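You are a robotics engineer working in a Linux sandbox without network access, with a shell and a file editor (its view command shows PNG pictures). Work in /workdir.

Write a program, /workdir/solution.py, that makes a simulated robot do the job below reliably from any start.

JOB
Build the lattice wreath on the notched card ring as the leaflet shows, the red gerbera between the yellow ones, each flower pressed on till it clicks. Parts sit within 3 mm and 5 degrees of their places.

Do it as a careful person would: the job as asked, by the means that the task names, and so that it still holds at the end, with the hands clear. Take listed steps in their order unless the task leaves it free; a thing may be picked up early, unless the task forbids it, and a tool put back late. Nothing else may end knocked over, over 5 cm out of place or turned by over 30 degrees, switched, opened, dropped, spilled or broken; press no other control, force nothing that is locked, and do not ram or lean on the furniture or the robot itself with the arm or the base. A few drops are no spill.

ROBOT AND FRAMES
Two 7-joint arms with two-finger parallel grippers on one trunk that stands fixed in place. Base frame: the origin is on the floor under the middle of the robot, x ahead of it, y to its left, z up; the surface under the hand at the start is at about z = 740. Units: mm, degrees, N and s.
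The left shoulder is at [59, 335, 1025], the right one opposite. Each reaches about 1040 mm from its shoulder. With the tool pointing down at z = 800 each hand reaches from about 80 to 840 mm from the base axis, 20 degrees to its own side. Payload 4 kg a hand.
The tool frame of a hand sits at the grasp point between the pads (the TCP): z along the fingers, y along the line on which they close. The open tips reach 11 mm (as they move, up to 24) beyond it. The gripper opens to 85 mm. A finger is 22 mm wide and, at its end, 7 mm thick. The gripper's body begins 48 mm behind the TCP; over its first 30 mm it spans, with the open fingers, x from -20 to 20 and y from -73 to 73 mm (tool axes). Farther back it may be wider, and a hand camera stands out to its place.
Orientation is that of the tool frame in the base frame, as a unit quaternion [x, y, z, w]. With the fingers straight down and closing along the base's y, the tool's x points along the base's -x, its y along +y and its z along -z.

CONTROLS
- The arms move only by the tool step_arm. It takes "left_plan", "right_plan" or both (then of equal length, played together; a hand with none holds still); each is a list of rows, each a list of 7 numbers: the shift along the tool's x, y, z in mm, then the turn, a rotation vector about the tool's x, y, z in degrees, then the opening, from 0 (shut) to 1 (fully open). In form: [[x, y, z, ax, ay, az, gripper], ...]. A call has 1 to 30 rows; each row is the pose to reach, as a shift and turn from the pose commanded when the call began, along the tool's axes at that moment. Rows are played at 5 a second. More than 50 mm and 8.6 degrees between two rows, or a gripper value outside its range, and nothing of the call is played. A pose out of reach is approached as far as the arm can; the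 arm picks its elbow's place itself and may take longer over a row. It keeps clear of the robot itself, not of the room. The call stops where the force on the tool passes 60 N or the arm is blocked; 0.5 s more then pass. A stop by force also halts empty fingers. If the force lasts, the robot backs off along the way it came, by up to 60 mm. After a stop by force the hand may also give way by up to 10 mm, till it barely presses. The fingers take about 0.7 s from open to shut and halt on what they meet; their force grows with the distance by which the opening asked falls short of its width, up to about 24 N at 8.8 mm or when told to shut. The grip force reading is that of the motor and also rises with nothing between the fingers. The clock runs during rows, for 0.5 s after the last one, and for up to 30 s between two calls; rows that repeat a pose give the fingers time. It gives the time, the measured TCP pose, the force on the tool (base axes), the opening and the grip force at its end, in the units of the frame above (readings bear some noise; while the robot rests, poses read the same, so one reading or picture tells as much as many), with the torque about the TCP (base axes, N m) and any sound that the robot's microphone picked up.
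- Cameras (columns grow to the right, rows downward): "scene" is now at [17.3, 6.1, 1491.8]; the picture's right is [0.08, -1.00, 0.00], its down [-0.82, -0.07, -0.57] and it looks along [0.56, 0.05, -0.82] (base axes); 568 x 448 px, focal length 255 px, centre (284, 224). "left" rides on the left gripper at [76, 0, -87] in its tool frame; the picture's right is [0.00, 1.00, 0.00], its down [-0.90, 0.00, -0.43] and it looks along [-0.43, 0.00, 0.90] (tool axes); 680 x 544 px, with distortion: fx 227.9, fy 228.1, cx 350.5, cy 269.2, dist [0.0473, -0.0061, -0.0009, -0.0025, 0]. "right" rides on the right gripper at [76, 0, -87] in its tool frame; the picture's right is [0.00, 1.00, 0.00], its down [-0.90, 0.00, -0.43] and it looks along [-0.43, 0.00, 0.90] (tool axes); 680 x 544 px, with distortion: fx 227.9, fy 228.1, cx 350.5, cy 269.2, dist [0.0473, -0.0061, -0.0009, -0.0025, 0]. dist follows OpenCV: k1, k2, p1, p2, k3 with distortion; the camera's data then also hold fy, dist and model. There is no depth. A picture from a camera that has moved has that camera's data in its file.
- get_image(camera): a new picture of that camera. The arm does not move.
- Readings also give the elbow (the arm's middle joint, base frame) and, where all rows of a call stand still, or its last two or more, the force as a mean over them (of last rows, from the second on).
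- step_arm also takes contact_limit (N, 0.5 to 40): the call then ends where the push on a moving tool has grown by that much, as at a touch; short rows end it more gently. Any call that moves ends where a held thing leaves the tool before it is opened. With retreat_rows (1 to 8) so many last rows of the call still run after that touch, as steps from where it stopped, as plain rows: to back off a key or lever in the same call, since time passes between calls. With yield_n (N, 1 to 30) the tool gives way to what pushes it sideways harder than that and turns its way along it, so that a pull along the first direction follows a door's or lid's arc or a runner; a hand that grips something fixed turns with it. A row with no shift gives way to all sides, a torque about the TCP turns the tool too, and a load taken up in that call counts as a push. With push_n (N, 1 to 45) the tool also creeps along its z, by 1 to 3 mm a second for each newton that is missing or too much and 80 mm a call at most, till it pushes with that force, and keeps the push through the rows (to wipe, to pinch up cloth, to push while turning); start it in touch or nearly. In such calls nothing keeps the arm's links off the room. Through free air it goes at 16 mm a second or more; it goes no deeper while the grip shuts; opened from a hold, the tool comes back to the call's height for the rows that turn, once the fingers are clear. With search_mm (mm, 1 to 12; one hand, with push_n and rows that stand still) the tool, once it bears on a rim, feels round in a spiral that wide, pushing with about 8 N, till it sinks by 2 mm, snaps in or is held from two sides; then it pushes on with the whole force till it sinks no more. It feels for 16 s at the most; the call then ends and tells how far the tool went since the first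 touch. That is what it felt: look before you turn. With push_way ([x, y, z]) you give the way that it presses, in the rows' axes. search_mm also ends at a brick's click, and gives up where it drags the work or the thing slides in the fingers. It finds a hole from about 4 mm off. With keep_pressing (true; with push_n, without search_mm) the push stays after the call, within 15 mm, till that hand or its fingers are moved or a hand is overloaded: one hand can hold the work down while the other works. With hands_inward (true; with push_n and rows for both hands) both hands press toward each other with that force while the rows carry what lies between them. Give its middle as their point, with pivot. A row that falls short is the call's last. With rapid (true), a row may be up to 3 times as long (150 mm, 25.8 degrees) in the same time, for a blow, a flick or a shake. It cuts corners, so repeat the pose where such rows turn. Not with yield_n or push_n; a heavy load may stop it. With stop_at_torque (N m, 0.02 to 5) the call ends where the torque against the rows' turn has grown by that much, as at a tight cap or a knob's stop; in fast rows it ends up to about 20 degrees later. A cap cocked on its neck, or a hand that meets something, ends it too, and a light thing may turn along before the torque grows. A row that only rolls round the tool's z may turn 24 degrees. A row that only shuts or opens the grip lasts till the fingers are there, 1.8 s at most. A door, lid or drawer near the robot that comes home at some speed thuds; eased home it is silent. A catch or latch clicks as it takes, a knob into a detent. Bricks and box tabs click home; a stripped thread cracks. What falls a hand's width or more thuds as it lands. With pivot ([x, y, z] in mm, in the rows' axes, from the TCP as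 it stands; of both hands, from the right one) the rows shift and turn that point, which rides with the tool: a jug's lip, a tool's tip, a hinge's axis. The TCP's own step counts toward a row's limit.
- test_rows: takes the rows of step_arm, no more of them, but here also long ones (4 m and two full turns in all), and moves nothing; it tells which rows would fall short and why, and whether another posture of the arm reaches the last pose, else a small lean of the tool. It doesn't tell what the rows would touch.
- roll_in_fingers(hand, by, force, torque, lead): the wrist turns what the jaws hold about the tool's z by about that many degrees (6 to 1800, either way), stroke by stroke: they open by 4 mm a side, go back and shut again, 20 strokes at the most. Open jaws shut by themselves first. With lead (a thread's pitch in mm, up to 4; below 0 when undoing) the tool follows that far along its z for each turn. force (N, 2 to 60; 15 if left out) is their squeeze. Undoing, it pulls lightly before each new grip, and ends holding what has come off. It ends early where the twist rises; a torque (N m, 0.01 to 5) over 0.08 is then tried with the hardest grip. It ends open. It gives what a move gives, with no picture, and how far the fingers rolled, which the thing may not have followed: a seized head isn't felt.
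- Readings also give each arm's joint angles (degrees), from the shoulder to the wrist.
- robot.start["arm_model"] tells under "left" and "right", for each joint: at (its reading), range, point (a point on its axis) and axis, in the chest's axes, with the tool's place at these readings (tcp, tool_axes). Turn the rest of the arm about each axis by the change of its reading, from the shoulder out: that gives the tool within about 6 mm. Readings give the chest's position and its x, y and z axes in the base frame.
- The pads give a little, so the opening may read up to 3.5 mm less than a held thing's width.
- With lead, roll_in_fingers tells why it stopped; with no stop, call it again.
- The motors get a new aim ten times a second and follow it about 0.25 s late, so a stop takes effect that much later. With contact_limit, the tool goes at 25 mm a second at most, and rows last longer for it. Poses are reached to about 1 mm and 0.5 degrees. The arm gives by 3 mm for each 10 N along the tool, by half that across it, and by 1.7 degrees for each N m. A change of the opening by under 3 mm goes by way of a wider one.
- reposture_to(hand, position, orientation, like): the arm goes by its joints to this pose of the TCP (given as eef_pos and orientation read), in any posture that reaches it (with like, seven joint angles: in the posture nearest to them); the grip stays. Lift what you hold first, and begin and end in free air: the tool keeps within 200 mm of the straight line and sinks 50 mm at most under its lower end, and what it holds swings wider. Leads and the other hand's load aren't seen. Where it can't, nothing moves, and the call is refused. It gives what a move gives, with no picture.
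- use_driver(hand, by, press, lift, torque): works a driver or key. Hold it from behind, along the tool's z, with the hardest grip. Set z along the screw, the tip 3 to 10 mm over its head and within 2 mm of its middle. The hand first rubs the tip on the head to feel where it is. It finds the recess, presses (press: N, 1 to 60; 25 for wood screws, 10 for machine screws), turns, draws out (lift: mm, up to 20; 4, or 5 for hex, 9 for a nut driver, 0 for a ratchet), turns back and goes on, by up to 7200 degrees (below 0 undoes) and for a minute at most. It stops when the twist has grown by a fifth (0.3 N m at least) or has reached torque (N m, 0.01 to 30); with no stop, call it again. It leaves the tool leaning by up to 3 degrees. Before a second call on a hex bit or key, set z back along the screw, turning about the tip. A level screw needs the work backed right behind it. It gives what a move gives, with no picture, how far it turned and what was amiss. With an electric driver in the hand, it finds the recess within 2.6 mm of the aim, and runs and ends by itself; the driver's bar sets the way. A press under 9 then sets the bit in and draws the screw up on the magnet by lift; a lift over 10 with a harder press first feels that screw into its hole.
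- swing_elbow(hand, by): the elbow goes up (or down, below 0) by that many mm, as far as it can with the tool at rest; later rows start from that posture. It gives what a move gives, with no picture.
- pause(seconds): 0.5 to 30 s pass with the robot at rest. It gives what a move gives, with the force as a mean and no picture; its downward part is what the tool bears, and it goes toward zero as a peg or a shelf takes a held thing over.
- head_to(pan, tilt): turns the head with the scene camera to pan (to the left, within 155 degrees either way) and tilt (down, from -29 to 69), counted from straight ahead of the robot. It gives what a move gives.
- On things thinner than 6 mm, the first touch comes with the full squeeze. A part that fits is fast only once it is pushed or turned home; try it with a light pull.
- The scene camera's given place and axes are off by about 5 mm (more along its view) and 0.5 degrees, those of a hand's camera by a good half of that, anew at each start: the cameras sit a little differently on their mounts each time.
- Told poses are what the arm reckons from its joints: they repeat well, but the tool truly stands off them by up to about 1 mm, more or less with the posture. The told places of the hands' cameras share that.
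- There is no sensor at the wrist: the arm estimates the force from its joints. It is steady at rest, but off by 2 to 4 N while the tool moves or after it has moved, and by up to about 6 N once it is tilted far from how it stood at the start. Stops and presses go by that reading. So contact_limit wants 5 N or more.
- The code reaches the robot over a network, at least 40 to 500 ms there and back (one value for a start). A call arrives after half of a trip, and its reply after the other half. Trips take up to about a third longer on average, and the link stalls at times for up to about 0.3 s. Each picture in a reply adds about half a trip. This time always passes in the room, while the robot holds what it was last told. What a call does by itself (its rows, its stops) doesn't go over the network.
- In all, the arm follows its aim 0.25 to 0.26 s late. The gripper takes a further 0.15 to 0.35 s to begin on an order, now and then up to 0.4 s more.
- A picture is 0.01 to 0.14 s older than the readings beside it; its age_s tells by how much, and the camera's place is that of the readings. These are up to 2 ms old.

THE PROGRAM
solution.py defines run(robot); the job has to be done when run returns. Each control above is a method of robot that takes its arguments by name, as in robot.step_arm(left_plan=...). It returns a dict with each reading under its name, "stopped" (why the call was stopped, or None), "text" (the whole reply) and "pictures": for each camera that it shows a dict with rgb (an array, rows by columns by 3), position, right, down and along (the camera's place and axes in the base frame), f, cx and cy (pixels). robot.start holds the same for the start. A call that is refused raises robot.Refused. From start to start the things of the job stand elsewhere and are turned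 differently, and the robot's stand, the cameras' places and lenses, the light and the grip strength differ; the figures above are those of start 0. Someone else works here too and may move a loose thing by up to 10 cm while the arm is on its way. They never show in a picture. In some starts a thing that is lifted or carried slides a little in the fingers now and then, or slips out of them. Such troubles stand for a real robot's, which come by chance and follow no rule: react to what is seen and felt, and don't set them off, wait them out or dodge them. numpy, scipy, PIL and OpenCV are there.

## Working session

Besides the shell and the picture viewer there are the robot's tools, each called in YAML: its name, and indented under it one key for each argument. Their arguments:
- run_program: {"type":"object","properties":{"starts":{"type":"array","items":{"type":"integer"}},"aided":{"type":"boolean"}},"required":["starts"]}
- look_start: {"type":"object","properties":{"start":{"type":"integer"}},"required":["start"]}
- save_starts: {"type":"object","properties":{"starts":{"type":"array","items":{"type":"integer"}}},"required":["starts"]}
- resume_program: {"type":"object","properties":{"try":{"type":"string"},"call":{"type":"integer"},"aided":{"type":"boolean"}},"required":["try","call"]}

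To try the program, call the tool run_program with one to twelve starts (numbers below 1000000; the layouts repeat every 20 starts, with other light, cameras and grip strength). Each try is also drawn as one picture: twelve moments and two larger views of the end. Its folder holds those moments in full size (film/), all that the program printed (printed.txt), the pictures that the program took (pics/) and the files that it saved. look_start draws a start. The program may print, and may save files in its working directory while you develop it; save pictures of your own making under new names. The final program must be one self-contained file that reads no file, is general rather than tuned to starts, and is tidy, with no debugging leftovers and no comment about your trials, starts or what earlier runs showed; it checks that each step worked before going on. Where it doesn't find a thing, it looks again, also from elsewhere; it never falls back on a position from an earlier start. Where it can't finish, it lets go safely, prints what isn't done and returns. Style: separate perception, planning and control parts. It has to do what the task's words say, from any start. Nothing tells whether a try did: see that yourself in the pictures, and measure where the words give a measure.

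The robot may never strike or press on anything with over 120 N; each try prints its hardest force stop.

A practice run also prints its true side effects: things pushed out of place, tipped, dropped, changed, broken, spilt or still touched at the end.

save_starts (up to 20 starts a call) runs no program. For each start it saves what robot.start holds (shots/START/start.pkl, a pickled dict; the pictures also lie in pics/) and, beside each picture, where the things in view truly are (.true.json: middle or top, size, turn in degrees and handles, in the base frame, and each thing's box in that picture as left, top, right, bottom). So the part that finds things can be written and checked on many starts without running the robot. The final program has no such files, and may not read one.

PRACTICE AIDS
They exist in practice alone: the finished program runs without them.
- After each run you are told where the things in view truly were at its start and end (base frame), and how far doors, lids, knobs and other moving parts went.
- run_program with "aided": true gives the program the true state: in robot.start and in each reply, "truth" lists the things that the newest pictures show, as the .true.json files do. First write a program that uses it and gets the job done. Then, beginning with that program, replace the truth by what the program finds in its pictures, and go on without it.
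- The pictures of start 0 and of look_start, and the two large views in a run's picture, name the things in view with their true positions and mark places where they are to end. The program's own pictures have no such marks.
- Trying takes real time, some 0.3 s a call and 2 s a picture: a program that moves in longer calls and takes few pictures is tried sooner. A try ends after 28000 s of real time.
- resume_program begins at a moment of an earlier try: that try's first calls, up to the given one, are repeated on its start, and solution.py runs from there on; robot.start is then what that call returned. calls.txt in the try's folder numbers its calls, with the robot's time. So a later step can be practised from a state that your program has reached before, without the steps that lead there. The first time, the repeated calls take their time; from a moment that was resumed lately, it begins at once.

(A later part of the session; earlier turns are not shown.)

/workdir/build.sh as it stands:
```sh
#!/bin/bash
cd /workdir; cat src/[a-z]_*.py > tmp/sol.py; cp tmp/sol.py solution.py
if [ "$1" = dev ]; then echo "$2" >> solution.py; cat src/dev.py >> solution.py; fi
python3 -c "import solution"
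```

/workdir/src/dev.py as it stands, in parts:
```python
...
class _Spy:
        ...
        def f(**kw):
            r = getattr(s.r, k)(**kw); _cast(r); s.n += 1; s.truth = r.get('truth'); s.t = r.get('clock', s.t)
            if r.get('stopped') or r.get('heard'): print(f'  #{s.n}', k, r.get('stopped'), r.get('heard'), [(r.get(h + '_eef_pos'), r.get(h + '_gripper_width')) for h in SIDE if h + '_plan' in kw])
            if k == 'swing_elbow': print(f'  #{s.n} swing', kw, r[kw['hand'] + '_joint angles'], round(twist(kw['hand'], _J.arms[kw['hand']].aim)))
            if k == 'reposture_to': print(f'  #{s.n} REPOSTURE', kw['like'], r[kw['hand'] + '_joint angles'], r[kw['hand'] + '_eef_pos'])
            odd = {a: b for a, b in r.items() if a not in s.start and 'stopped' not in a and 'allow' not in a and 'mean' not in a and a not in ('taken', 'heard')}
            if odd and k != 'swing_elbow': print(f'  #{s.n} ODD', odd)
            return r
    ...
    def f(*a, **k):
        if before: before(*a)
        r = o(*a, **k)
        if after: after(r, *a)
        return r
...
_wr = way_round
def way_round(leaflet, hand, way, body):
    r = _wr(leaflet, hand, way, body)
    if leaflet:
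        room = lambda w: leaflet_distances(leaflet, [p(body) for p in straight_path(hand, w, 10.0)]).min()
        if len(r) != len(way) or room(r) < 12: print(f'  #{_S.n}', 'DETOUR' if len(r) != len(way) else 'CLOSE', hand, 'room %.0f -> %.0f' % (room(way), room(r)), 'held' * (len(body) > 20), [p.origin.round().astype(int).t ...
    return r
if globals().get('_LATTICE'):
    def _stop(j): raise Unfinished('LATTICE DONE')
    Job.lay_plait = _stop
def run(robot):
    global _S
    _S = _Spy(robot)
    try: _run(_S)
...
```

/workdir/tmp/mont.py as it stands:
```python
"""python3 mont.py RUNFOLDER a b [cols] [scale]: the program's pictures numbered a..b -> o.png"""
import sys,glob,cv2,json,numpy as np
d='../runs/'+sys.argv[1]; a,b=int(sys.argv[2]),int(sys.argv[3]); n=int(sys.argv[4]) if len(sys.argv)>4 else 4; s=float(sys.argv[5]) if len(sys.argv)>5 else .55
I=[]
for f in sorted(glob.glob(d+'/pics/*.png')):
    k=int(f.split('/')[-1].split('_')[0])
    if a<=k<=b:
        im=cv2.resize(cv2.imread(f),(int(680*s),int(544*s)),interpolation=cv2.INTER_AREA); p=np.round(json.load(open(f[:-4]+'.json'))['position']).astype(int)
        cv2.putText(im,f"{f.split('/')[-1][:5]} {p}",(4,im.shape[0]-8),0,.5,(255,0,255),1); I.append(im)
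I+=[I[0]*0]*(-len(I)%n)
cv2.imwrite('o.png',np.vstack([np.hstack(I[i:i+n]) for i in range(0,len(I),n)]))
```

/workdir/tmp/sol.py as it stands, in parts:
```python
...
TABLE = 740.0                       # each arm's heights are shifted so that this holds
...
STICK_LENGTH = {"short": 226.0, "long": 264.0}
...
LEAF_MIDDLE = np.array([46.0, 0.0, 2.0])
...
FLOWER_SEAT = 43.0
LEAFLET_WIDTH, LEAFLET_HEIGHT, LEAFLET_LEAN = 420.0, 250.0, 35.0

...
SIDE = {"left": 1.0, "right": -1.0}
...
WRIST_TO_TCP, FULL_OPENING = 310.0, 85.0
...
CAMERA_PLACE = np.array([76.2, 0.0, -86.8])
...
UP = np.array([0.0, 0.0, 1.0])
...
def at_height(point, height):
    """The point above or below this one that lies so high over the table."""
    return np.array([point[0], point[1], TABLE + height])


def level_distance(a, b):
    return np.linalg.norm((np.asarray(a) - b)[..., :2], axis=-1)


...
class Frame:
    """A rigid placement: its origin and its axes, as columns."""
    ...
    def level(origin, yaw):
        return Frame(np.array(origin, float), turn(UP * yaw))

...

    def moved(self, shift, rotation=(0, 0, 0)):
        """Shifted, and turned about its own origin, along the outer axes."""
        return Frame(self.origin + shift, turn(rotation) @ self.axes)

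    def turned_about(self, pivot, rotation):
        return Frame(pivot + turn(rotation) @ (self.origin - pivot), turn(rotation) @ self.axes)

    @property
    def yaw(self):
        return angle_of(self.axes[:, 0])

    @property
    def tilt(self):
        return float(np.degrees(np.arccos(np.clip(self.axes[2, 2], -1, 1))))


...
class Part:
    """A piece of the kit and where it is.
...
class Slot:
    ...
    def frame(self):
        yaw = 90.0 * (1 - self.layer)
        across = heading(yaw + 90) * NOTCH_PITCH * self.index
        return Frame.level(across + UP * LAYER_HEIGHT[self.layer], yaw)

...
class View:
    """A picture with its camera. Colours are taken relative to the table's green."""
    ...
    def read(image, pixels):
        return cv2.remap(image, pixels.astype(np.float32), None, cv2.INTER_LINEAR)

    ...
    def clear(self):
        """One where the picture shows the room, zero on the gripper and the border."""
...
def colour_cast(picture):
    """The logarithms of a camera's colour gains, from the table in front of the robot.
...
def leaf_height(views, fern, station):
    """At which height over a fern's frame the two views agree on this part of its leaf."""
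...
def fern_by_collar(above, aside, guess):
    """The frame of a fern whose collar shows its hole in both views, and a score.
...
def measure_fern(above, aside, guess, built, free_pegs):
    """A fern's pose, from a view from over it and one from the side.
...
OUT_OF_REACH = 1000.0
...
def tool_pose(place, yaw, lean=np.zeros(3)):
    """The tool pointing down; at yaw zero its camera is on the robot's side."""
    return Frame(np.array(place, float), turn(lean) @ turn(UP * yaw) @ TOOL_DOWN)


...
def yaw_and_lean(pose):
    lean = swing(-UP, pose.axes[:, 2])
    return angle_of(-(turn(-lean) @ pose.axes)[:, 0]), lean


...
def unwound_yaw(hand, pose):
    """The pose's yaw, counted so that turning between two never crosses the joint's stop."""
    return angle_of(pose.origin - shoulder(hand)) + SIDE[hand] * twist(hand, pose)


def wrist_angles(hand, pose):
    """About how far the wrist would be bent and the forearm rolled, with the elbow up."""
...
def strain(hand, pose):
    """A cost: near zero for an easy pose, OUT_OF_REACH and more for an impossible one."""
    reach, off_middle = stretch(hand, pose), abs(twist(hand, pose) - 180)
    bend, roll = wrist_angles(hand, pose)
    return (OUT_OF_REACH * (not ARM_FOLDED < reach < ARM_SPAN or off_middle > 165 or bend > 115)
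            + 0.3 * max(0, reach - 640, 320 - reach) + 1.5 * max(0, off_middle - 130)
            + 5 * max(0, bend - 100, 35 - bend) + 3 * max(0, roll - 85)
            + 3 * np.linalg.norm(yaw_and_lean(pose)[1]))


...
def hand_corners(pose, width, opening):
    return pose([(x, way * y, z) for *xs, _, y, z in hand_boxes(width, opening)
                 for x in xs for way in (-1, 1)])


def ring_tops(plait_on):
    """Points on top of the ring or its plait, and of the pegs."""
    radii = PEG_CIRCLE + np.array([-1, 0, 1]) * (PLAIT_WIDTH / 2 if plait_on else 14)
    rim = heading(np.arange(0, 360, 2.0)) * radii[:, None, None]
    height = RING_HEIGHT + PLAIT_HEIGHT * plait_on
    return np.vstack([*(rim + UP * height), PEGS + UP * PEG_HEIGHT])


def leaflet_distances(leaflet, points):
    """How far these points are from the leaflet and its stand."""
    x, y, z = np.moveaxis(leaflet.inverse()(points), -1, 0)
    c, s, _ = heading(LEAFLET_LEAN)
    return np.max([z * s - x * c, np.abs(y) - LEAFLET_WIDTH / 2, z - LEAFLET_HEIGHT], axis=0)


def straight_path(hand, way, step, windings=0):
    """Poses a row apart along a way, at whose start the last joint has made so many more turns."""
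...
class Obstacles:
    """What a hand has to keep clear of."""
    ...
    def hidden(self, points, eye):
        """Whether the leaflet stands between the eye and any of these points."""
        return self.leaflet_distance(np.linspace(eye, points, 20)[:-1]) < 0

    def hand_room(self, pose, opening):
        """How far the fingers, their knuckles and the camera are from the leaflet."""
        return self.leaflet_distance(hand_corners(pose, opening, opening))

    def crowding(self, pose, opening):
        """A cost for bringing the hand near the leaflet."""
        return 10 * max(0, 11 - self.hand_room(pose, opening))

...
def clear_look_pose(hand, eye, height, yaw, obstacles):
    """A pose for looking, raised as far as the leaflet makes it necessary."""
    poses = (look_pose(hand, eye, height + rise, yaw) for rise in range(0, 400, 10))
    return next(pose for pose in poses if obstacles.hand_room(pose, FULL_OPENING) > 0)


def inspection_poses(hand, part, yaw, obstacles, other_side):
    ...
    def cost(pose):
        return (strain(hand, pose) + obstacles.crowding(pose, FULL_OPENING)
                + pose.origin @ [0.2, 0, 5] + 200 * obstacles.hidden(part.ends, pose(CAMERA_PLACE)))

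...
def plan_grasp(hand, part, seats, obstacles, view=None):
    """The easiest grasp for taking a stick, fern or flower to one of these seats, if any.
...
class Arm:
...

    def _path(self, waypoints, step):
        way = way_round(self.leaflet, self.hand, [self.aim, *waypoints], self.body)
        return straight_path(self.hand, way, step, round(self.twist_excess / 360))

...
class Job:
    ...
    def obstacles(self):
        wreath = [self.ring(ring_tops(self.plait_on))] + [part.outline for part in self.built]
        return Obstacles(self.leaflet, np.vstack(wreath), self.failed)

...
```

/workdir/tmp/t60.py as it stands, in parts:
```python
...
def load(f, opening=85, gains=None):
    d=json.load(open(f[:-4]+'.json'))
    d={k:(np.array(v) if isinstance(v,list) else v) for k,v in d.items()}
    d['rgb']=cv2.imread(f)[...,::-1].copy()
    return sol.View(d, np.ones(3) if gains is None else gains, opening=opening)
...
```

```bash
cd /workdir; python3 - <<'E'
import sys; sys.path.insert(0,'/workdir'); from ed import *
sub('a',"LEAFLET_WIDTH, LEAFLET_HEIGHT, LEAFLET_LEAN = 420.0, 250.0, 35.0","LEAFLET_WIDTH, LEAFLET_HEIGHT, LEAFLET_LEAN = 420.0, 262.0, 30.0")
sub('e','''def way_round(leaflet, hand, way, body):
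    """The way with its longest leg bent, if that takes the body near the leaflet.

    The body is made of points in the tool's axes: the hand and what it holds.
    """
    def nearness(leg):
        points = [pose(body) for pose in straight_path(hand, leg, 15.0)]
        return (np.maximum(30 - leaflet_distances(leaflet, points).min(axis=1), 0) ** 2).sum()

    def lengths(poses):
        return [level_distance(a.origin, b.origin) for a, b in zip(poses, poses[1:])]
''','''def way_round(leaflet, hand, way, body_at):
    """The way with its longest leg bent, if that takes the hand or its load near the leaflet.

    The function body_at gives their outline at a pose of the tool.
    """
    def nearness(leg):
        points = [body_at(pose) for pose in straight_path(hand, leg, 15.0)]
        return (np.maximum(40 - leaflet_distances(leaflet, points).min(axis=1), 0) ** 2).sum()

    def lengths(poses):
        return [level_distance(a.origin, b.origin)
                + abs(unwound_yaw(hand, a) - unwound_yaw(hand, b))
                for a, b in zip(poses, poses[1:])]
''')
sub('f','''    @property
    def body(self):
        """Points on the hand and on what it holds, in the tool's axes."""
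        opening = max(self.width, self.opening)
        corners = hand_corners(Frame(np.zeros(3), np.eye(3)), self.width, opening)
        return np.vstack([corners, self.held.outline]) if self.held else corners

''','')
sub('f','''    def _path(self, waypoints, step):
        way = way_round(self.leaflet, self.hand, [self.aim, *waypoints], self.body)
''','''    def _body_at(self, pose):
        """Points on the hand, and on the table under its load, which may sag or fall."""
        corners = hand_corners(pose, self.width, max(self.width, self.opening))
        if not self.held:
            return corners
        return np.vstack([corners, pose(self.held.outline) * [1, 1, 0] + UP * TABLE])

    def _path(self, waypoints, step):
        way = way_round(self.leaflet, self.hand, [self.aim, *waypoints], self._body_at)
''')
sub('e','''    bend, roll = wrist_angles(hand, pose)
    return (OUT_OF_REACH''','''    bend, roll = wrist_angles(hand, pose)
    before_trunk = pose([0, 0, -WRIST_TO_TCP])[0]
    return (OUT_OF_REACH''')
sub('e',"            + 3 * np.linalg.norm(yaw_and_lean(pose)[1]))","            + 3 * max(0, 180 - before_trunk) + 3 * np.linalg.norm(yaw_and_lean(pose)[1]))")
sub('e',"return 10 * max(0, 11 - self.hand_room(pose, opening))","return 10 * max(0, 8 - self.hand_room(pose, opening))")
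sub('e',"if obstacles.hand_room(pose, FULL_OPENING) > 0)","if not obstacles.crowding(pose, FULL_OPENING))")
sub('e','''        return (strain(hand, pose) + obstacles.crowding(pose, FULL_OPENING)
                + pose.origin @ [0.2, 0, 5] + 200 * obstacles.hidden(part.ends, pose(CAMERA_PLACE)))''','''        return (strain(hand, pose) + pose.origin @ [0.2, 0, 5]
                + 200 * obstacles.hidden(part.ends, pose(CAMERA_PLACE)))''')
s=open('src/dev.py').read()
s=s.replace("[p(body) for p in straight_path(hand, w, 10.0)]","[body(p) for p in straight_path(hand, w, 10.0)]").replace("'held' * (len(body) > 20)","'held' * (len(body(way[0])) > 20)").replace("room(r) < 12","room(r) < 7")
open('src/dev.py','w').write(s)
E
grep -n "hand_room" src/*.py; ./build.sh dev; cd tmp; ls ../runs/043_start2051/pics | grep png | awk -F_ '$1>440 && $1<480' | tr '\n' ' '; grep -n "def measure_fern" -B2 -A75 ../src/d_parts.py
```

```text
src/e_plan.py:166:    def hand_room(self, pose, opening):
src/e_plan.py:172:        return 10 * max(0, 8 - self.hand_room(pose, opening))
443_left.png 446_right.png 448_right.png 450_right.png 453_left.png 455_left.png 458_right.png 462_left.png 465_right.png 467_right.png 471_right.png 474_right.png 370-
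371-
372:def measure_fern(above, aside, guess, built, free_pegs):
373-    """A fern's pose, from a view from over it and one from the side.
374-
375-    One that fell may be on a free peg, upside down, or so askew that its pose is doubtful.
376-    """
377-    views, good = [above, aside], 0.57
378-    frame, score = fern_by_collar(above, aside, guess.frame)
379-    if score < good:
380-        rough, cover = fern_by_outline(views, guess.frame, [p for p in built if p.kind == "fern"])
381-        middle = rough(LEAF_MIDDLE)
382-        fits = [fern_by_collar(*views, rough.turned_about(middle, UP * way)) for way in (0, 180)]
383-        fits += [fit_leaf(views, Frame.level(peg, angle_of(middle - peg)), True)
384-                 for peg in free_pegs if level_distance(peg, middle) < 75]
385-        frame, score = max(fits, key=lambda fit: fit[1])
386-        if score < good and cover > 500:
387-            if rough.axes[2, 0] < -0.17:    # a collar that doesn't show is at the lower end
388-                rough = rough.turned_about(middle, rough.axes[:, 2] * 180)
389-            return Part("fern", rough, doubtful=True)
390-    return Part("fern", frame) if score > 0.25 else None
391-
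392-
393-# ======================================================================================
394-# Perception: flowers
395-# ======================================================================================
396-
397-def petal_map(view, colour):
398-    """Near one on petals of this colour."""
399-    if colour == "red":
400-        return ramp(view.warm - np.maximum(view.rich, 0), 0.45, 0.7)
401-    if colour == "white":
402-        return (ramp(view.warm - view.rich, 0.11, 0.19) * ramp(view.rich, 0.03, -0.03)
403-                * ramp(view.warm, 0.34, 0.27))
404-    green, blue = view.smooth[..., 1], view.smooth[..., 2]
405-    washed_out = ramp(green, 240, 250) * ramp(green - blue, 35, 55)
406-    return (np.maximum(ramp(view.rich - 0.8 * view.warm, 0.06, 0.2), washed_out)
407-            * ramp(view.greener, 12, 4))
408-
409-
410-def find_flowers(view):
411-    grid = view.footprint(PETAL_HEIGHT, 0.6)
412-    bare, heart = view.sample(grid.points, view.bare, ramp(view.rich - 0.8 * view.warm, 0.06, 0.2))
413-    flowers = []
414-    for colour, radius in FLOWER_RADIUS.items():
415-        petals = view.sample(grid.points, petal_map(view, colour))
416-        around = band(radius + 3, radius + 12, grid.scale)
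417-        score = correlate(petals, band(10, radius - 3, grid.scale)) - correlate(petals, around)
418-        score *= correlate(bare, around) > 0.15
419-        if colour != "red":
420-            score *= correlate(heart, band(0, 8 if colour == "white" else 20, grid.scale)) > 0.3
421-        flowers += [Part(colour, Frame.level(at_height(grid.points[cell], 0), 0),
422-                         doubtful=score[cell] < 0.53) for cell in grid.peaks(score, 0.3, 30)]
423-    return flowers
424-
425-
426-def flower_middle(view, colour, petals_frame, reach):
427-    """The middle of a flower's ring of petals, near this frame and in its plane."""
428-    radius = FLOWER_RADIUS[colour]
429-    grid = Grid(petals_frame, reach[0] + radius + 6, reach[1] + radius + 6, 2)
430-    petals, clear = view.sample(grid.points, petal_map(view, colour), view.clear)
431-    rim = band(radius - 8, radius - 2, 2, radius + 4) - band(radius - 2, radius + 4, 2)
432-    return grid.peak(correlate(petals * clear, rim) * grid.within(reach))
433-
434-
435-def petals_middle(views, colour, petals_frame, reach):
436-    """The point in space at which the views show the middle of the petals."""
437-    points = [flower_middle(view, colour, petals_frame, (reach, reach))[0] for view in views]
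438-    return triangulate(views, points)[0]
439-
440-
441-def fit_petals(views, guess):
442-    """The frame of a flower's petals, level unless they are clearly tipped, and a score."""
443-    maps = [blur(petal_map(view, guess.kind) * view.clear, 1.0) for view in views]
444-    radii = FLOWER_RADIUS[guess.kind] + np.array([-10, -7, -4.5, -2.5, 0.5, 2.5, 5, 8])
445-    circles = heading(np.arange(0, 360, 5.0)) * radii[:, None, None]
446-
447-    def posed(x):
```

```bash
cd /workdir; sed -n '/^def fit_leaf/,/^def fern_by_outline/p' src/d_parts.py; cd tmp; python3 mont.py 043_start2051 465 474 2 0.9
```

```text
def fit_leaf(views, fern, free_pitch):
    """Turns a fern about its collar till its leaf matches the views; (frame, score)."""
    x, y = np.meshgrid(np.arange(14.0, 108), np.arange(-26.0, 27), indexing="ij")
    distance = fern_outline_distance(x, y)
    inside, outside = (distance < 0) & (distance > -7), (distance > 0) & (distance < 7)
    weights = inside / inside.sum() - outside / outside.sum()
    points = np.stack([x, y, np.full_like(x, LEAF_HEIGHT - COLLAR_HEIGHT)], axis=-1)
    top = Frame(fern(UP * COLLAR_HEIGHT), fern.axes)

    def posed(angles):
        return top @ Frame(np.zeros(3), turn(UP * angles[0]) @ turn([0, angles[1], 0]))

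    def score(angles):
        return np.mean([(view.sample(posed(angles)(points), view.leafy) * weights).sum()
                        for view in views])

    pitches = np.arange(-24, 25, 6.0) if free_pitch else [0.0]
    yaw, pitch = max(((a, b) for a in np.arange(-24, 25, 3.0) for b in pitches), key=score)
    if free_pitch:
        yaw, pitch = max(((yaw + a, pitch + b) for a in (-2, -1, 0, 1, 2)
                          for b in np.arange(-4.5, 5, 1.5)), key=score)
    best = max(((yaw + a, pitch) for a in np.arange(-2, 2.1, 0.25)), key=score)
    return posed(best) @ Frame.level(-UP * COLLAR_HEIGHT, 0), float(score(best))


def leaf_height(views, fern, station):
    """At which height over a fern's frame the two views agree on this part of its leaf."""
    def slopes(view, points):
        green, rich, warm = view.sample(points, view.relative[..., 1].copy(), view.rich, view.warm)
        images = blur(np.dstack([green, 3 * rich, 3 * warm]), 0.7)
        return unit(np.ravel(np.gradient(images, axis=(0, 1)) * on_leaf[..., None]))

    def agreement(height):
        first, second = (slopes(view, patch.points + fern.axes[:, 2] * height) for view in views)
        return first @ second

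    patch = Grid(fern @ Frame.level([station, 0, 0], 0), 8, 16, 2)
    on_leaf = fern_outline_distance(*np.meshgrid(patch.x + station, patch.y, indexing="ij")) < 2
    return max(np.arange(0, COLLAR_HEIGHT + 2, 0.25), key=agreement)


def fern_by_collar(above, aside, guess):
    """The frame of a fern whose collar shows its hole in both views, and a score.

    The score counts twice for a fern that turns out to lie flat on the table, either way up.
    """
    views = [above, aside]
    first, first_score = find_collar(above, Frame.level(guess(UP * COLLAR_HEIGHT), 0), (14, 14))
    ahead = seen_at(above, first, max(22, first[2] - TABLE))
    second, second_score = find_collar(aside, Frame.level(ahead, 0), (20, 20))
    top, miss = triangulate(views, [first, second])
    if first_score < 0.15 or second_score < 0.12 or miss > 1.5 or top[2] < TABLE + 4:
        return guess, 0.0
    frame, score = fit_leaf(views, Frame.level(top - UP * COLLAR_HEIGHT, guess.yaw), True)
    under = resting_point(above, top, COLLAR_HEIGHT) - UP * COLLAR_HEIGHT
    if under[2] > TABLE + 1 or frame.tilt > 5:
        return frame, score
    frame = Frame.level(under, frame.yaw)
    base, tip = (leaf_height(views, frame, station) for station in (19, 82))
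    if base + 2 * (base - tip) > 9.5:       # the leaf slopes down from the top of the collar
        frame = frame @ Frame(UP * COLLAR_HEIGHT, turn([180, 0, 0]))
    return frame, 2 * score


class Silhouette:
    """Rates how much of a view's leaf green a fern would cover, however it lies."""
    STATIONS = np.linspace(LEAF_STATIONS[0], LEAF_STATIONS[-1], 32)
    HALF = np.c_[STATIONS, np.interp(STATIONS, LEAF_STATIONS, LEAF_HALF_WIDTHS), 0 * STATIONS + 2]
    POINTS = np.vstack([UP * COLLAR_HEIGHT / 2, HALF, HALF[::-1] * [1, -1, 1]])

    def __init__(self, view, near, others):
        self.view = view
        self.weights = (view.leafy - 0.35) * view.clear
        for other in others:
            hull = cv2.convexHull(view.project(other.outline).round().astype(np.int32))
            cv2.fillConvexPoly(self.weights, hull, 0)
        self.sums = np.cumsum(self.weights, axis=1) - self.weights / 2
        self.scale = view.focal[0] / ((near - view.camera.origin) @ view.camera.axes[:, 2])
        self.spots = correlate(self.weights, band(0, 7, self.scale)) * np.pi * 7 ** 2

    def middle(self, near):
        """The middle of the green round this point."""
        grid = Grid(Frame.level(near, 0), 90, 90, 0.5)
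        green = np.maximum(self.view.sample(grid.points, self.weights) - 0.15, 0) + 1e-9
        for _ in range(4):
            weights = green * np.exp(-(level_distance(grid.points, near) / 55) ** 4)
            near = np.tensordot(weights, grid.points) / weights.sum()
        return near

    def cover(self, frame):
        """The weights' integral over the fern, in square mm, by Green's theorem."""
        pixels = self.view.project(frame(self.POINTS))[None]
        x, y = pixels[0, 1:].T
        steps = (np.roll(y, -1) - np.roll(y, 1)) / 2
        leaf = View.read(self.sums, pixels)[0, 1:] @ steps * np.sign(x @ steps)
        return leaf / self.scale ** 2 + View.read(self.spots, pixels[:, :1])[0, 0]


def fern_by_outline(views, guess, others):
```

View /workdir/tmp/o.png

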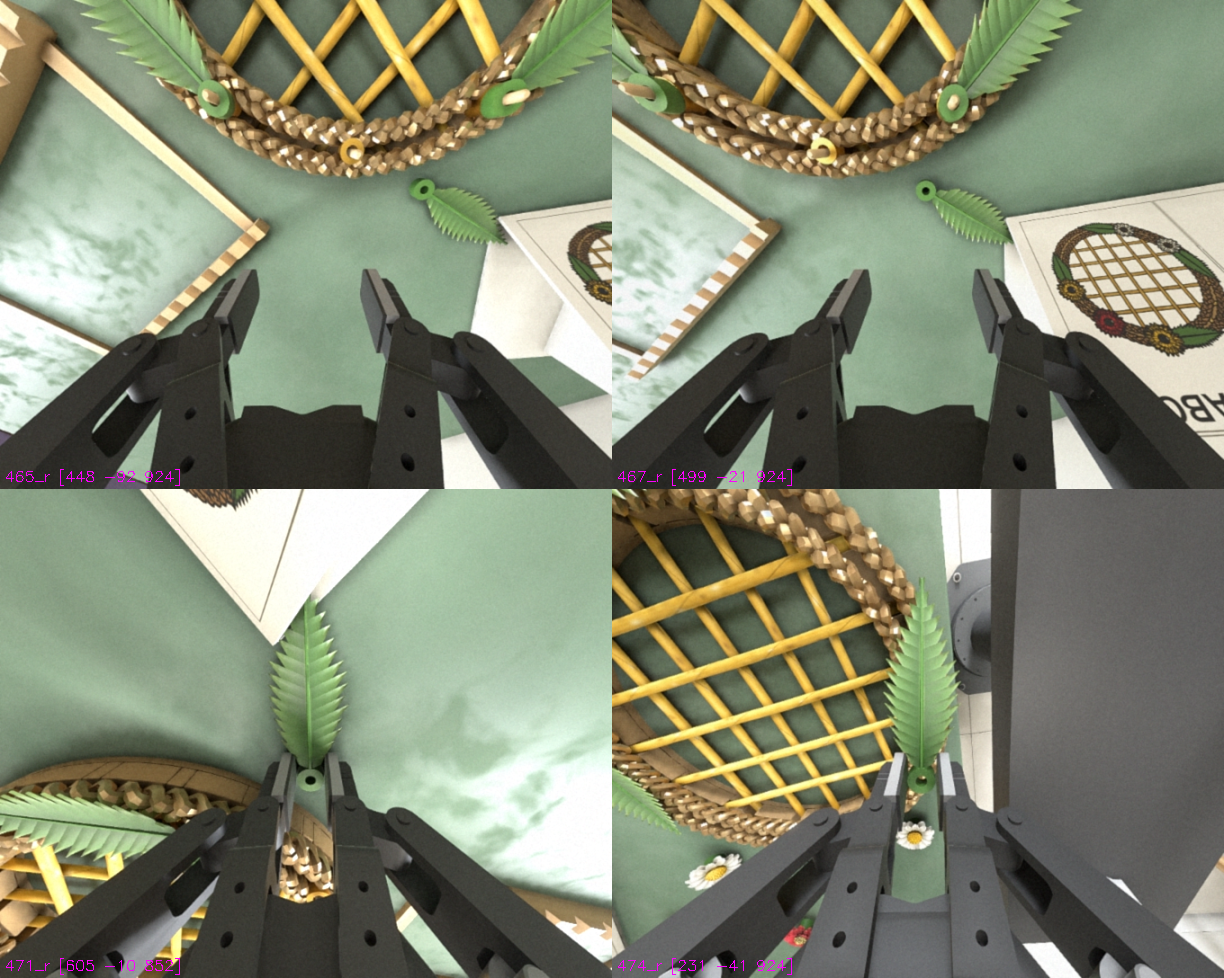

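```bash
cd /workdir/tmp; cat > t99.py <<'E'
import glob,json,sol
exec(open('t96.py').read().split("def V")[0])
F=[f for f in sorted(glob.glob(d+'/pics/*.png')) if 'scene' not in f and '/000' not in f]; print(len(F),len(L))
casts={h:colour_cast(pic(f'{d}/pics/000_{h}.png')) for h in SIDE}
def V(i): e=L[i]; return View(pic(F[i]),casts[e['hand']],e['mount'],e['he'],e['w'])
lh=sol.leaf_height; H=[]
def spy(*a): r=lh(*a); H.append(float(r)); return r
sol.leaf_height=spy
for i,e in enumerate(L):
    if e['n'] in (257,274,296,316,324,344,353,362,368,378,387,418):
        g=Part('fern',Frame(*e['guess'][1])); H.clear(); p=measure_fern(V(i),V(i-1),g,[],np.zeros((0,3)))
        print(e['n'],e['hand'],'guess',g.place,round(g.frame.yaw),'->',p.place,round(p.frame.yaw),round(p.frame.tilt),H, [float(lh([V(i),V(i-1)],Frame.level(at_height(p.place,0),p.frame.yaw),s)) for s in (19,35,50,66,82)])
E
python3 t99.py
```

```text
177 177
257 right guess [624.1 -58.3 740. ] -84 -> [625.9 -54.7 740. ] -85 0 [3.5, 3.0] [3.5, 3.75, 3.75, 3.5, 3.0]
274 right guess [ 635.7 -340.3  740. ] 24 -> [ 635.6 -341.5  740. ] 25 0 [3.0, 3.0] [3.0, 3.25, 3.5, 3.5, 3.0]
296 right guess [ 600.7 -405.3  740. ] -12 -> [ 600.4 -404.4  740. ] -14 0 [3.5, 3.75] [3.5, 4.0, 4.25, 4.0, 3.75]
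316 left guess [586.4 214.6 740. ] -132 -> [586.7 213.7 740. ] -134 0 [3.5, 5.75] [3.5, 3.5, 3.25, 6.0, 5.75]
324 left guess [587.8 216.  740. ] -132 -> [586.4 213.7 740. ] -133 0 [2.75, 2.25] [2.75, 2.5, 2.0, 2.5, 2.25]
344 right guess [522.2 -55.5 740. ] 48 -> [522.  -53.4 740. ] 48 0 [6.5, 5.5] [6.5, 5.5, 5.0, 4.75, 5.5]
353 left guess [522.  -53.4 740. ] 48 -> [522.2 -54.8 749. ] 48 180 [7.5, 0.0] [7.5, 6.25, 5.75, 8.75, 0.0]
362 right guess [519.4 -56.5 740. ] 48 -> [521.9 -54.1 749. ] 47 180 [7.75, 6.5] [7.75, 6.75, 6.5, 6.25, 6.5]
368 right guess [521.9 -54.1 749. ] 47 -> [530.8 -44.2 749. ] 36 180 [7.25, 5.5] [7.25, 6.0, 5.75, 5.75, 5.5]
378 right guess [530.3 -42.6 740. ] 36 -> [530.9 -42.6 749. ] 36 180 [7.75, 6.25] [7.75, 6.5, 6.25, 6.0, 6.25]
387 left guess [530.9 -42.6 749. ] 36 -> [531.  -42.6 749. ] 36 180 [7.0, 5.5] [7.0, 5.75, 5.75, 5.75, 5.5]
418 right guess [530.4 -43.2 740. ] 24 -> [530.8 -42.2 740. ] 24 0 [7.5, 7.25] [7.5, 6.75, 6.25, 6.5, 7.25]
```

```bash
cd /workdir/tmp; cat > t100.py <<'E'
import glob,json,sol,pickle; from pc import *; from sol import *
from multiprocessing import Pool
cv2.setNumThreads(1)
lh=sol.leaf_height; tri=sol.triangulate; S={}
def spy(views,f,s): S['f']=f; S['top']=S['t']; return 0
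def spt(*a): r=tri(*a); S['t']=r[0]; return r
sol.leaf_height=spy; sol.triangulate=spt
ST=(19,27,35,50,66,82)
def one(d):
    out=[]
    try: L=pickle.load(open(d+'/log.pkl','rb'))
    except Exception: return out
    F=[f for f in sorted(glob.glob(d+'/pics/*.png'),key=lambda f:int(f.split('/')[-1].split('_')[0])) if 'scene' not in f and '/000' not in f]
    if len(F)!=len(L): return out
    casts={h:colour_cast(pic(f'{d}/pics/000_{h}.png')) for h in SIDE}
    def V(i): e=L[i]; return View(pic(F[i]),casts[e['hand']],e['mount'],e['he'],e['w'])
    up=0; first=True
    for i,e in enumerate(L):
        if e['where'][-1]!='inspect': first=True; continue
        first=not first
        if not first or not e['guess'] or e['guess'][0]!='fern': continue
        g=Frame(*e['guess'][1]); T=[t for t in e['truth'] or [] if 'fern' in t['name']]
        if not T: continue
        t=min(T,key=lambda t:level_distance(t['centre'],g(LEAF_MIDDLE)))
        if level_distance(t['centre'],g(LEAF_MIDDLE))>20 or t['centre'][2]>747 or 6<t['tilt']<170: continue
        if t['tilt']<90:
            up+=1
            if up>4: continue
        S.clear(); vs=[V(i),V(i-1)]; fr,sc=fern_by_collar(*vs,g)
        if 'f' in S: out.append((d[8:],e['n'],t['tilt'],sc,S['top'][2]-749,[float(lh(vs,S['f'],s)) for s in ST]))
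    return out
if __name__=='__main__':
    D=[d for r in '015 016 018 025 026 028 029 030 033 034 035 039 040 043'.split() for d in sorted(glob.glob(f'../runs/{r}_start*'))]
    with Pool(2) as P: R=sum(P.map(one,D,1),[])
    pickle.dump(R,open('flipdb.pkl','wb')); print(len(R))
E
time OMP_NUM_THREADS=1 python3 t100.py; python3 - <<'E'
import pickle,numpy as np
np.set_printoptions(suppress=True,precision=2,linewidth=150)
R=pickle.load(open('flipdb.pkl','rb')); y=np.array([r[2]>90 for r in R]); X=np.array([[r[4],*r[5]] for r in R]); print(y.sum(),(~y).sum())
for m in (~y,y): print(np.percentile(X[m],[0,1,10,50,90,99,100],axis=0))
print(sorted(r[2] for r in R if r[2]>90))
E
```

```text
550
82 468
[[-0.55  0.75  0.75  1.    1.    0.    1.25]
 [ 0.59  1.92  2.17  2.    1.75  2.    2.  ]
 [ 0.94  2.75  3.    3.    3.    3.    2.75]
 [ 1.42  3.5   3.75  3.75  3.75  3.5   3.  ]
 [ 1.94  4.    4.25  4.5   4.5   4.25  3.75]
 [ 2.31  4.58  5.    5.    5.    4.75  4.33]
 [ 2.69  9.25 10.75 10.75  6.5  10.75 10.75]]
[[0.25 5.5  4.5  4.   3.   3.   0.  ]
 [0.72 5.7  4.91 4.61 3.61 3.2  2.63]
 [1.08 6.28 5.75 5.25 4.53 3.75 3.25]
 [1.63 7.25 6.25 6.   5.25 4.5  4.  ]
 [2.53 8.25 7.25 6.75 6.25 5.75 5.25]
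 [3.02 9.05 8.24 7.94 7.34 7.33 7.25]
 [3.23 9.25 9.25 8.75 7.75 8.75 7.25]]
[171, 177, 177, 177, 177, 177, 177, 177, 177, 177, 177, 177, 177, 177, 177, 177, 177, 177, 177, 177, 177, 177, 177, 177, 177, 177, 177, 177, 177, 177, 177, 177, 177, 177, 177, 177, 177, 177, 177, 177, 177, 177, 177, 177, 177, 177, 177, 177, 177, 177, 177, 177, 177, 177, 177, 177, 177, 177, 177, 177, 177, 177, 177, 177, 177, 177, 177, 177, 177, 177, 177, 177, 177, 177, 179, 179, 179, 179, 179, 179, 179, 180]
real	3m39.092s
user	7m1.739s
sys	0m5.012s
```

```bash
cd /workdir/tmp; python3 - <<'E'
import pickle,numpy as np
np.set_printoptions(suppress=True,precision=2,linewidth=150)
R=pickle.load(open('flipdb.pkl','rb')); y=np.array([r[2]>90 for r in R]); X=np.array([[r[4],*r[5]] for r in R]); sc=np.array([r[3] for r in R])
top,b,h27,h35,h50,h66,tip=X.T; ok=sc>.57
for name,f in dict(old=b+2*(b-tip),base=b,b_top=b-top,b_half=b-.5*top,b_tip=b-.3*tip,b_tip5=b-.5*tip,mix=b-.3*tip-.4*top,b_50=b-.5*h50).items():
    print(name,'upright max',np.sort(f[~y&ok])[-6:],'flipped min',np.sort(f[y&ok])[:6])
for r in R:
    if r[2]<90 and r[5][0]>4.6 or r[2]>90 and r[5][0]<6.1: print(r[0],r[1],r[2],round(r[3],2),round(r[4],1),r[5])
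E
```

```text
old upright max [ 6.25  6.5   7.    7.    7.5  22.75] flipped min [ 8.    8.    8.5  10.   10.   10.25]
base upright max [4.5  4.75 4.75 4.75 5.   9.25] flipped min [5.5  5.75 6.   6.25 6.25 6.25]
b_top upright max [2.78 2.79 2.89 2.96 2.99 7.68] flipped min [3.87 4.35 4.39 4.41 4.6  4.65]
b_half upright max [3.65 3.7  3.75 3.75 3.78 8.46] flipped min [4.94 5.07 5.08 5.33 5.49 5.55]
b_tip upright max [3.48 3.48 3.52 3.6  3.8  8.5 ] flipped min [4.53 4.7  4.85 4.95 5.12 5.12]
b_tip5 upright max [2.62 2.75 2.88 3.   3.   8.  ] flipped min [3.75 3.88 3.88 3.88 4.   4.25]
mix upright max [2.68 2.69 2.83 2.92 2.96 7.87] flipped min [4.1  4.16 4.19 4.39 4.52 4.54]
b_50 upright max [2.38 2.38 2.5  2.62 2.88 7.62] flipped min [3.   3.38 3.62 3.75 3.88 3.88]
016_start2 73 177 1.26 2.1 [6.0, 4.5, 4.0, 3.0, 3.0, 3.5]
025_start1022 294 177 1.62 1.4 [5.75, 5.0, 4.75, 4.75, 3.75, 3.5]
026_start1000 294 0 1.44 1.6 [9.25, 10.75, 10.75, 3.25, 3.0, 2.5]
026_start1009 609 177 1.53 0.8 [5.5, 5.5, 5.5, 5.0, 3.5, 3.25]
028_start109 279 0 1.61 2.0 [4.75, 5.0, 4.75, 5.0, 4.5, 4.25]
028_start112 258 0 1.63 2.3 [4.75, 5.0, 5.0, 5.0, 4.75, 4.25]
033_start1043 284 0 1.62 2.4 [5.0, 5.0, 5.0, 4.75, 4.5, 4.0]
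039_start1034 290 0 1.62 2.4 [4.75, 5.0, 5.25, 5.0, 4.75, 4.25]
```

```bash
cd /workdir; python3 - <<'E'
import sys; sys.path.insert(0,'/workdir'); from ed import *
sub('d','''    base, tip = (leaf_height(views, frame, station) for station in (19, 82))
    if base + 2 * (base - tip) > 9.5:       # the leaf slopes down from the top of the collar
''','''    if leaf_height(views, frame, 19) > 0.48 * (top - under)[2]:     # it begins at the collar's top
''')
E
./build.sh dev; cd tmp; cat > t101.py <<'E'
import glob,pickle,time,sol; from pc import *; from sol import *
np.set_printoptions(suppress=True,precision=0)
DB=pickle.load(open('leafdb.pkl','rb')); n=det=0; T=0; worst=[]; seen=set(); changed=[]
for d,(o,yaw) in DB.items():
    if d[8:11] not in ('028','029','043'): continue
    leaf=Frame.level(o,yaw); L=pickle.load(open(d+'/log.pkl','rb')); last={}
    for e in L:
        h=e['hand']; p=last.get(h); last[h]=e
        if not p or p['n']<e['n']-6: continue
        a,b=Frame(*p['aim']),Frame(*e['aim']); held=e['held'] and e['where'][-1]!='fetch_for_peg' and Part(e['held'][0],Frame(*e['held'][1]),STICK_LENGTH.get(e['held'][0],0))
        if e['where'][-1]=='fetch_for_peg' and e['ring']:
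            part=Part(e['held'][0],Frame(*e['meas'])@Frame(*e['held'][1])); part.frame=Frame.level(at_height(part.place,0),part.frame.yaw); ring=Frame(*e['ring'])
            if leaflet_distances(leaf,part.outline).min()<70:
                ob=Obstacles(leaf,ring(ring_tops(True)),[]); seats=[ring@(fern_seat if part.kind=='fern' else flower_seat)(k) for k in (0,2,3,4)]
                g=min((plan_grasp(x,part,seats,ob) for x in SIDE),key=lambda g:g.cost)
                if g.cost>45: changed.append(f"{d[8:]} {part.kind} cost {g.cost:.0f} hold {g.hold.cost:.0f} lean {np.linalg.norm(yaw_and_lean(g.pose)[1]):.0f} room {ob.hand_room(g.pose,g.hold.opening):.0f}")
        if held and held.family=='stick': a=Frame(*e['guess'][1]); a=tool_pose(a.origin+UP*25,yaw_and_lean(Frame(*p['aim']))[0]); a=a.moved(-(a.axes@held.place)*[1,1,0])
        up=lambda p:p.moved(UP*max(0,(830 if held and held.family=='stick' else 848)-p.origin[2]))
        body=lambda q:np.vstack([hand_corners(q,e['w'],e['w'])]+([q(held.outline)*[1,1,0]+UP*TABLE] if held else []))
        way=[a,up(a),up(b),b]; t=time.process_time(); r=way_round(leaf,h,way,body); T=max(T,time.process_time()-t); n+=1
        room=lambda w:leaflet_distances(leaf,[body(q) for q in straight_path(h,w[1:-1],10.)]).min()
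        ends=min(leaflet_distances(leaf,body(q)).min() for q in way[1:3])
        det+=len(r)>4
        if room(r)<min(25,ends-3): worst.append(f"{d[8:]} {e['n']} {e['where'][-1]} {held and held.kind} ends {ends:.0f} straight {room(way):.0f} -> {room(r):.0f} {len(r)}")
        if d.endswith('2051') and e['n']==281: print('2051',room(way),room(r),[q.origin for q in r])
print(n,det,T); print(*worst[:25],len(worst),sep='\n'); print(*changed[:20],sep='\n')
E
python3 t101.py
```

```text
2051 -13.702317878624058 44.75564808378331 [array([ 636., -342.,  766.]), array([ 636., -342.,  848.]), array([ 543., -378.,  848.]), array([529., -20., 848.]), array([529., -20., 836.])]
3120 36 0.21405395099999858
0
028_start110 fern cost 88 hold 0 lean 0 room 5
029_start117 red cost 76 hold 0 lean 9 room 19
029_start118 fern cost 138 hold 110 lean 2 room 10
029_start119 fern cost 48 hold 0 lean 0 room 11
029_start122 fern cost 96 hold 60 lean 3 room 14
029_start122 fern cost 86 hold 0 lean 6 room 18
043_start2042 fern cost 96 hold 60 lean 3 room 22
043_start2042 fern cost 87 hold 0 lean 6 room 47
043_start2058 fern cost 116 hold 60 lean 8 room 17
043_start2059 fern cost 48 hold 0 lean 0 room 30
```

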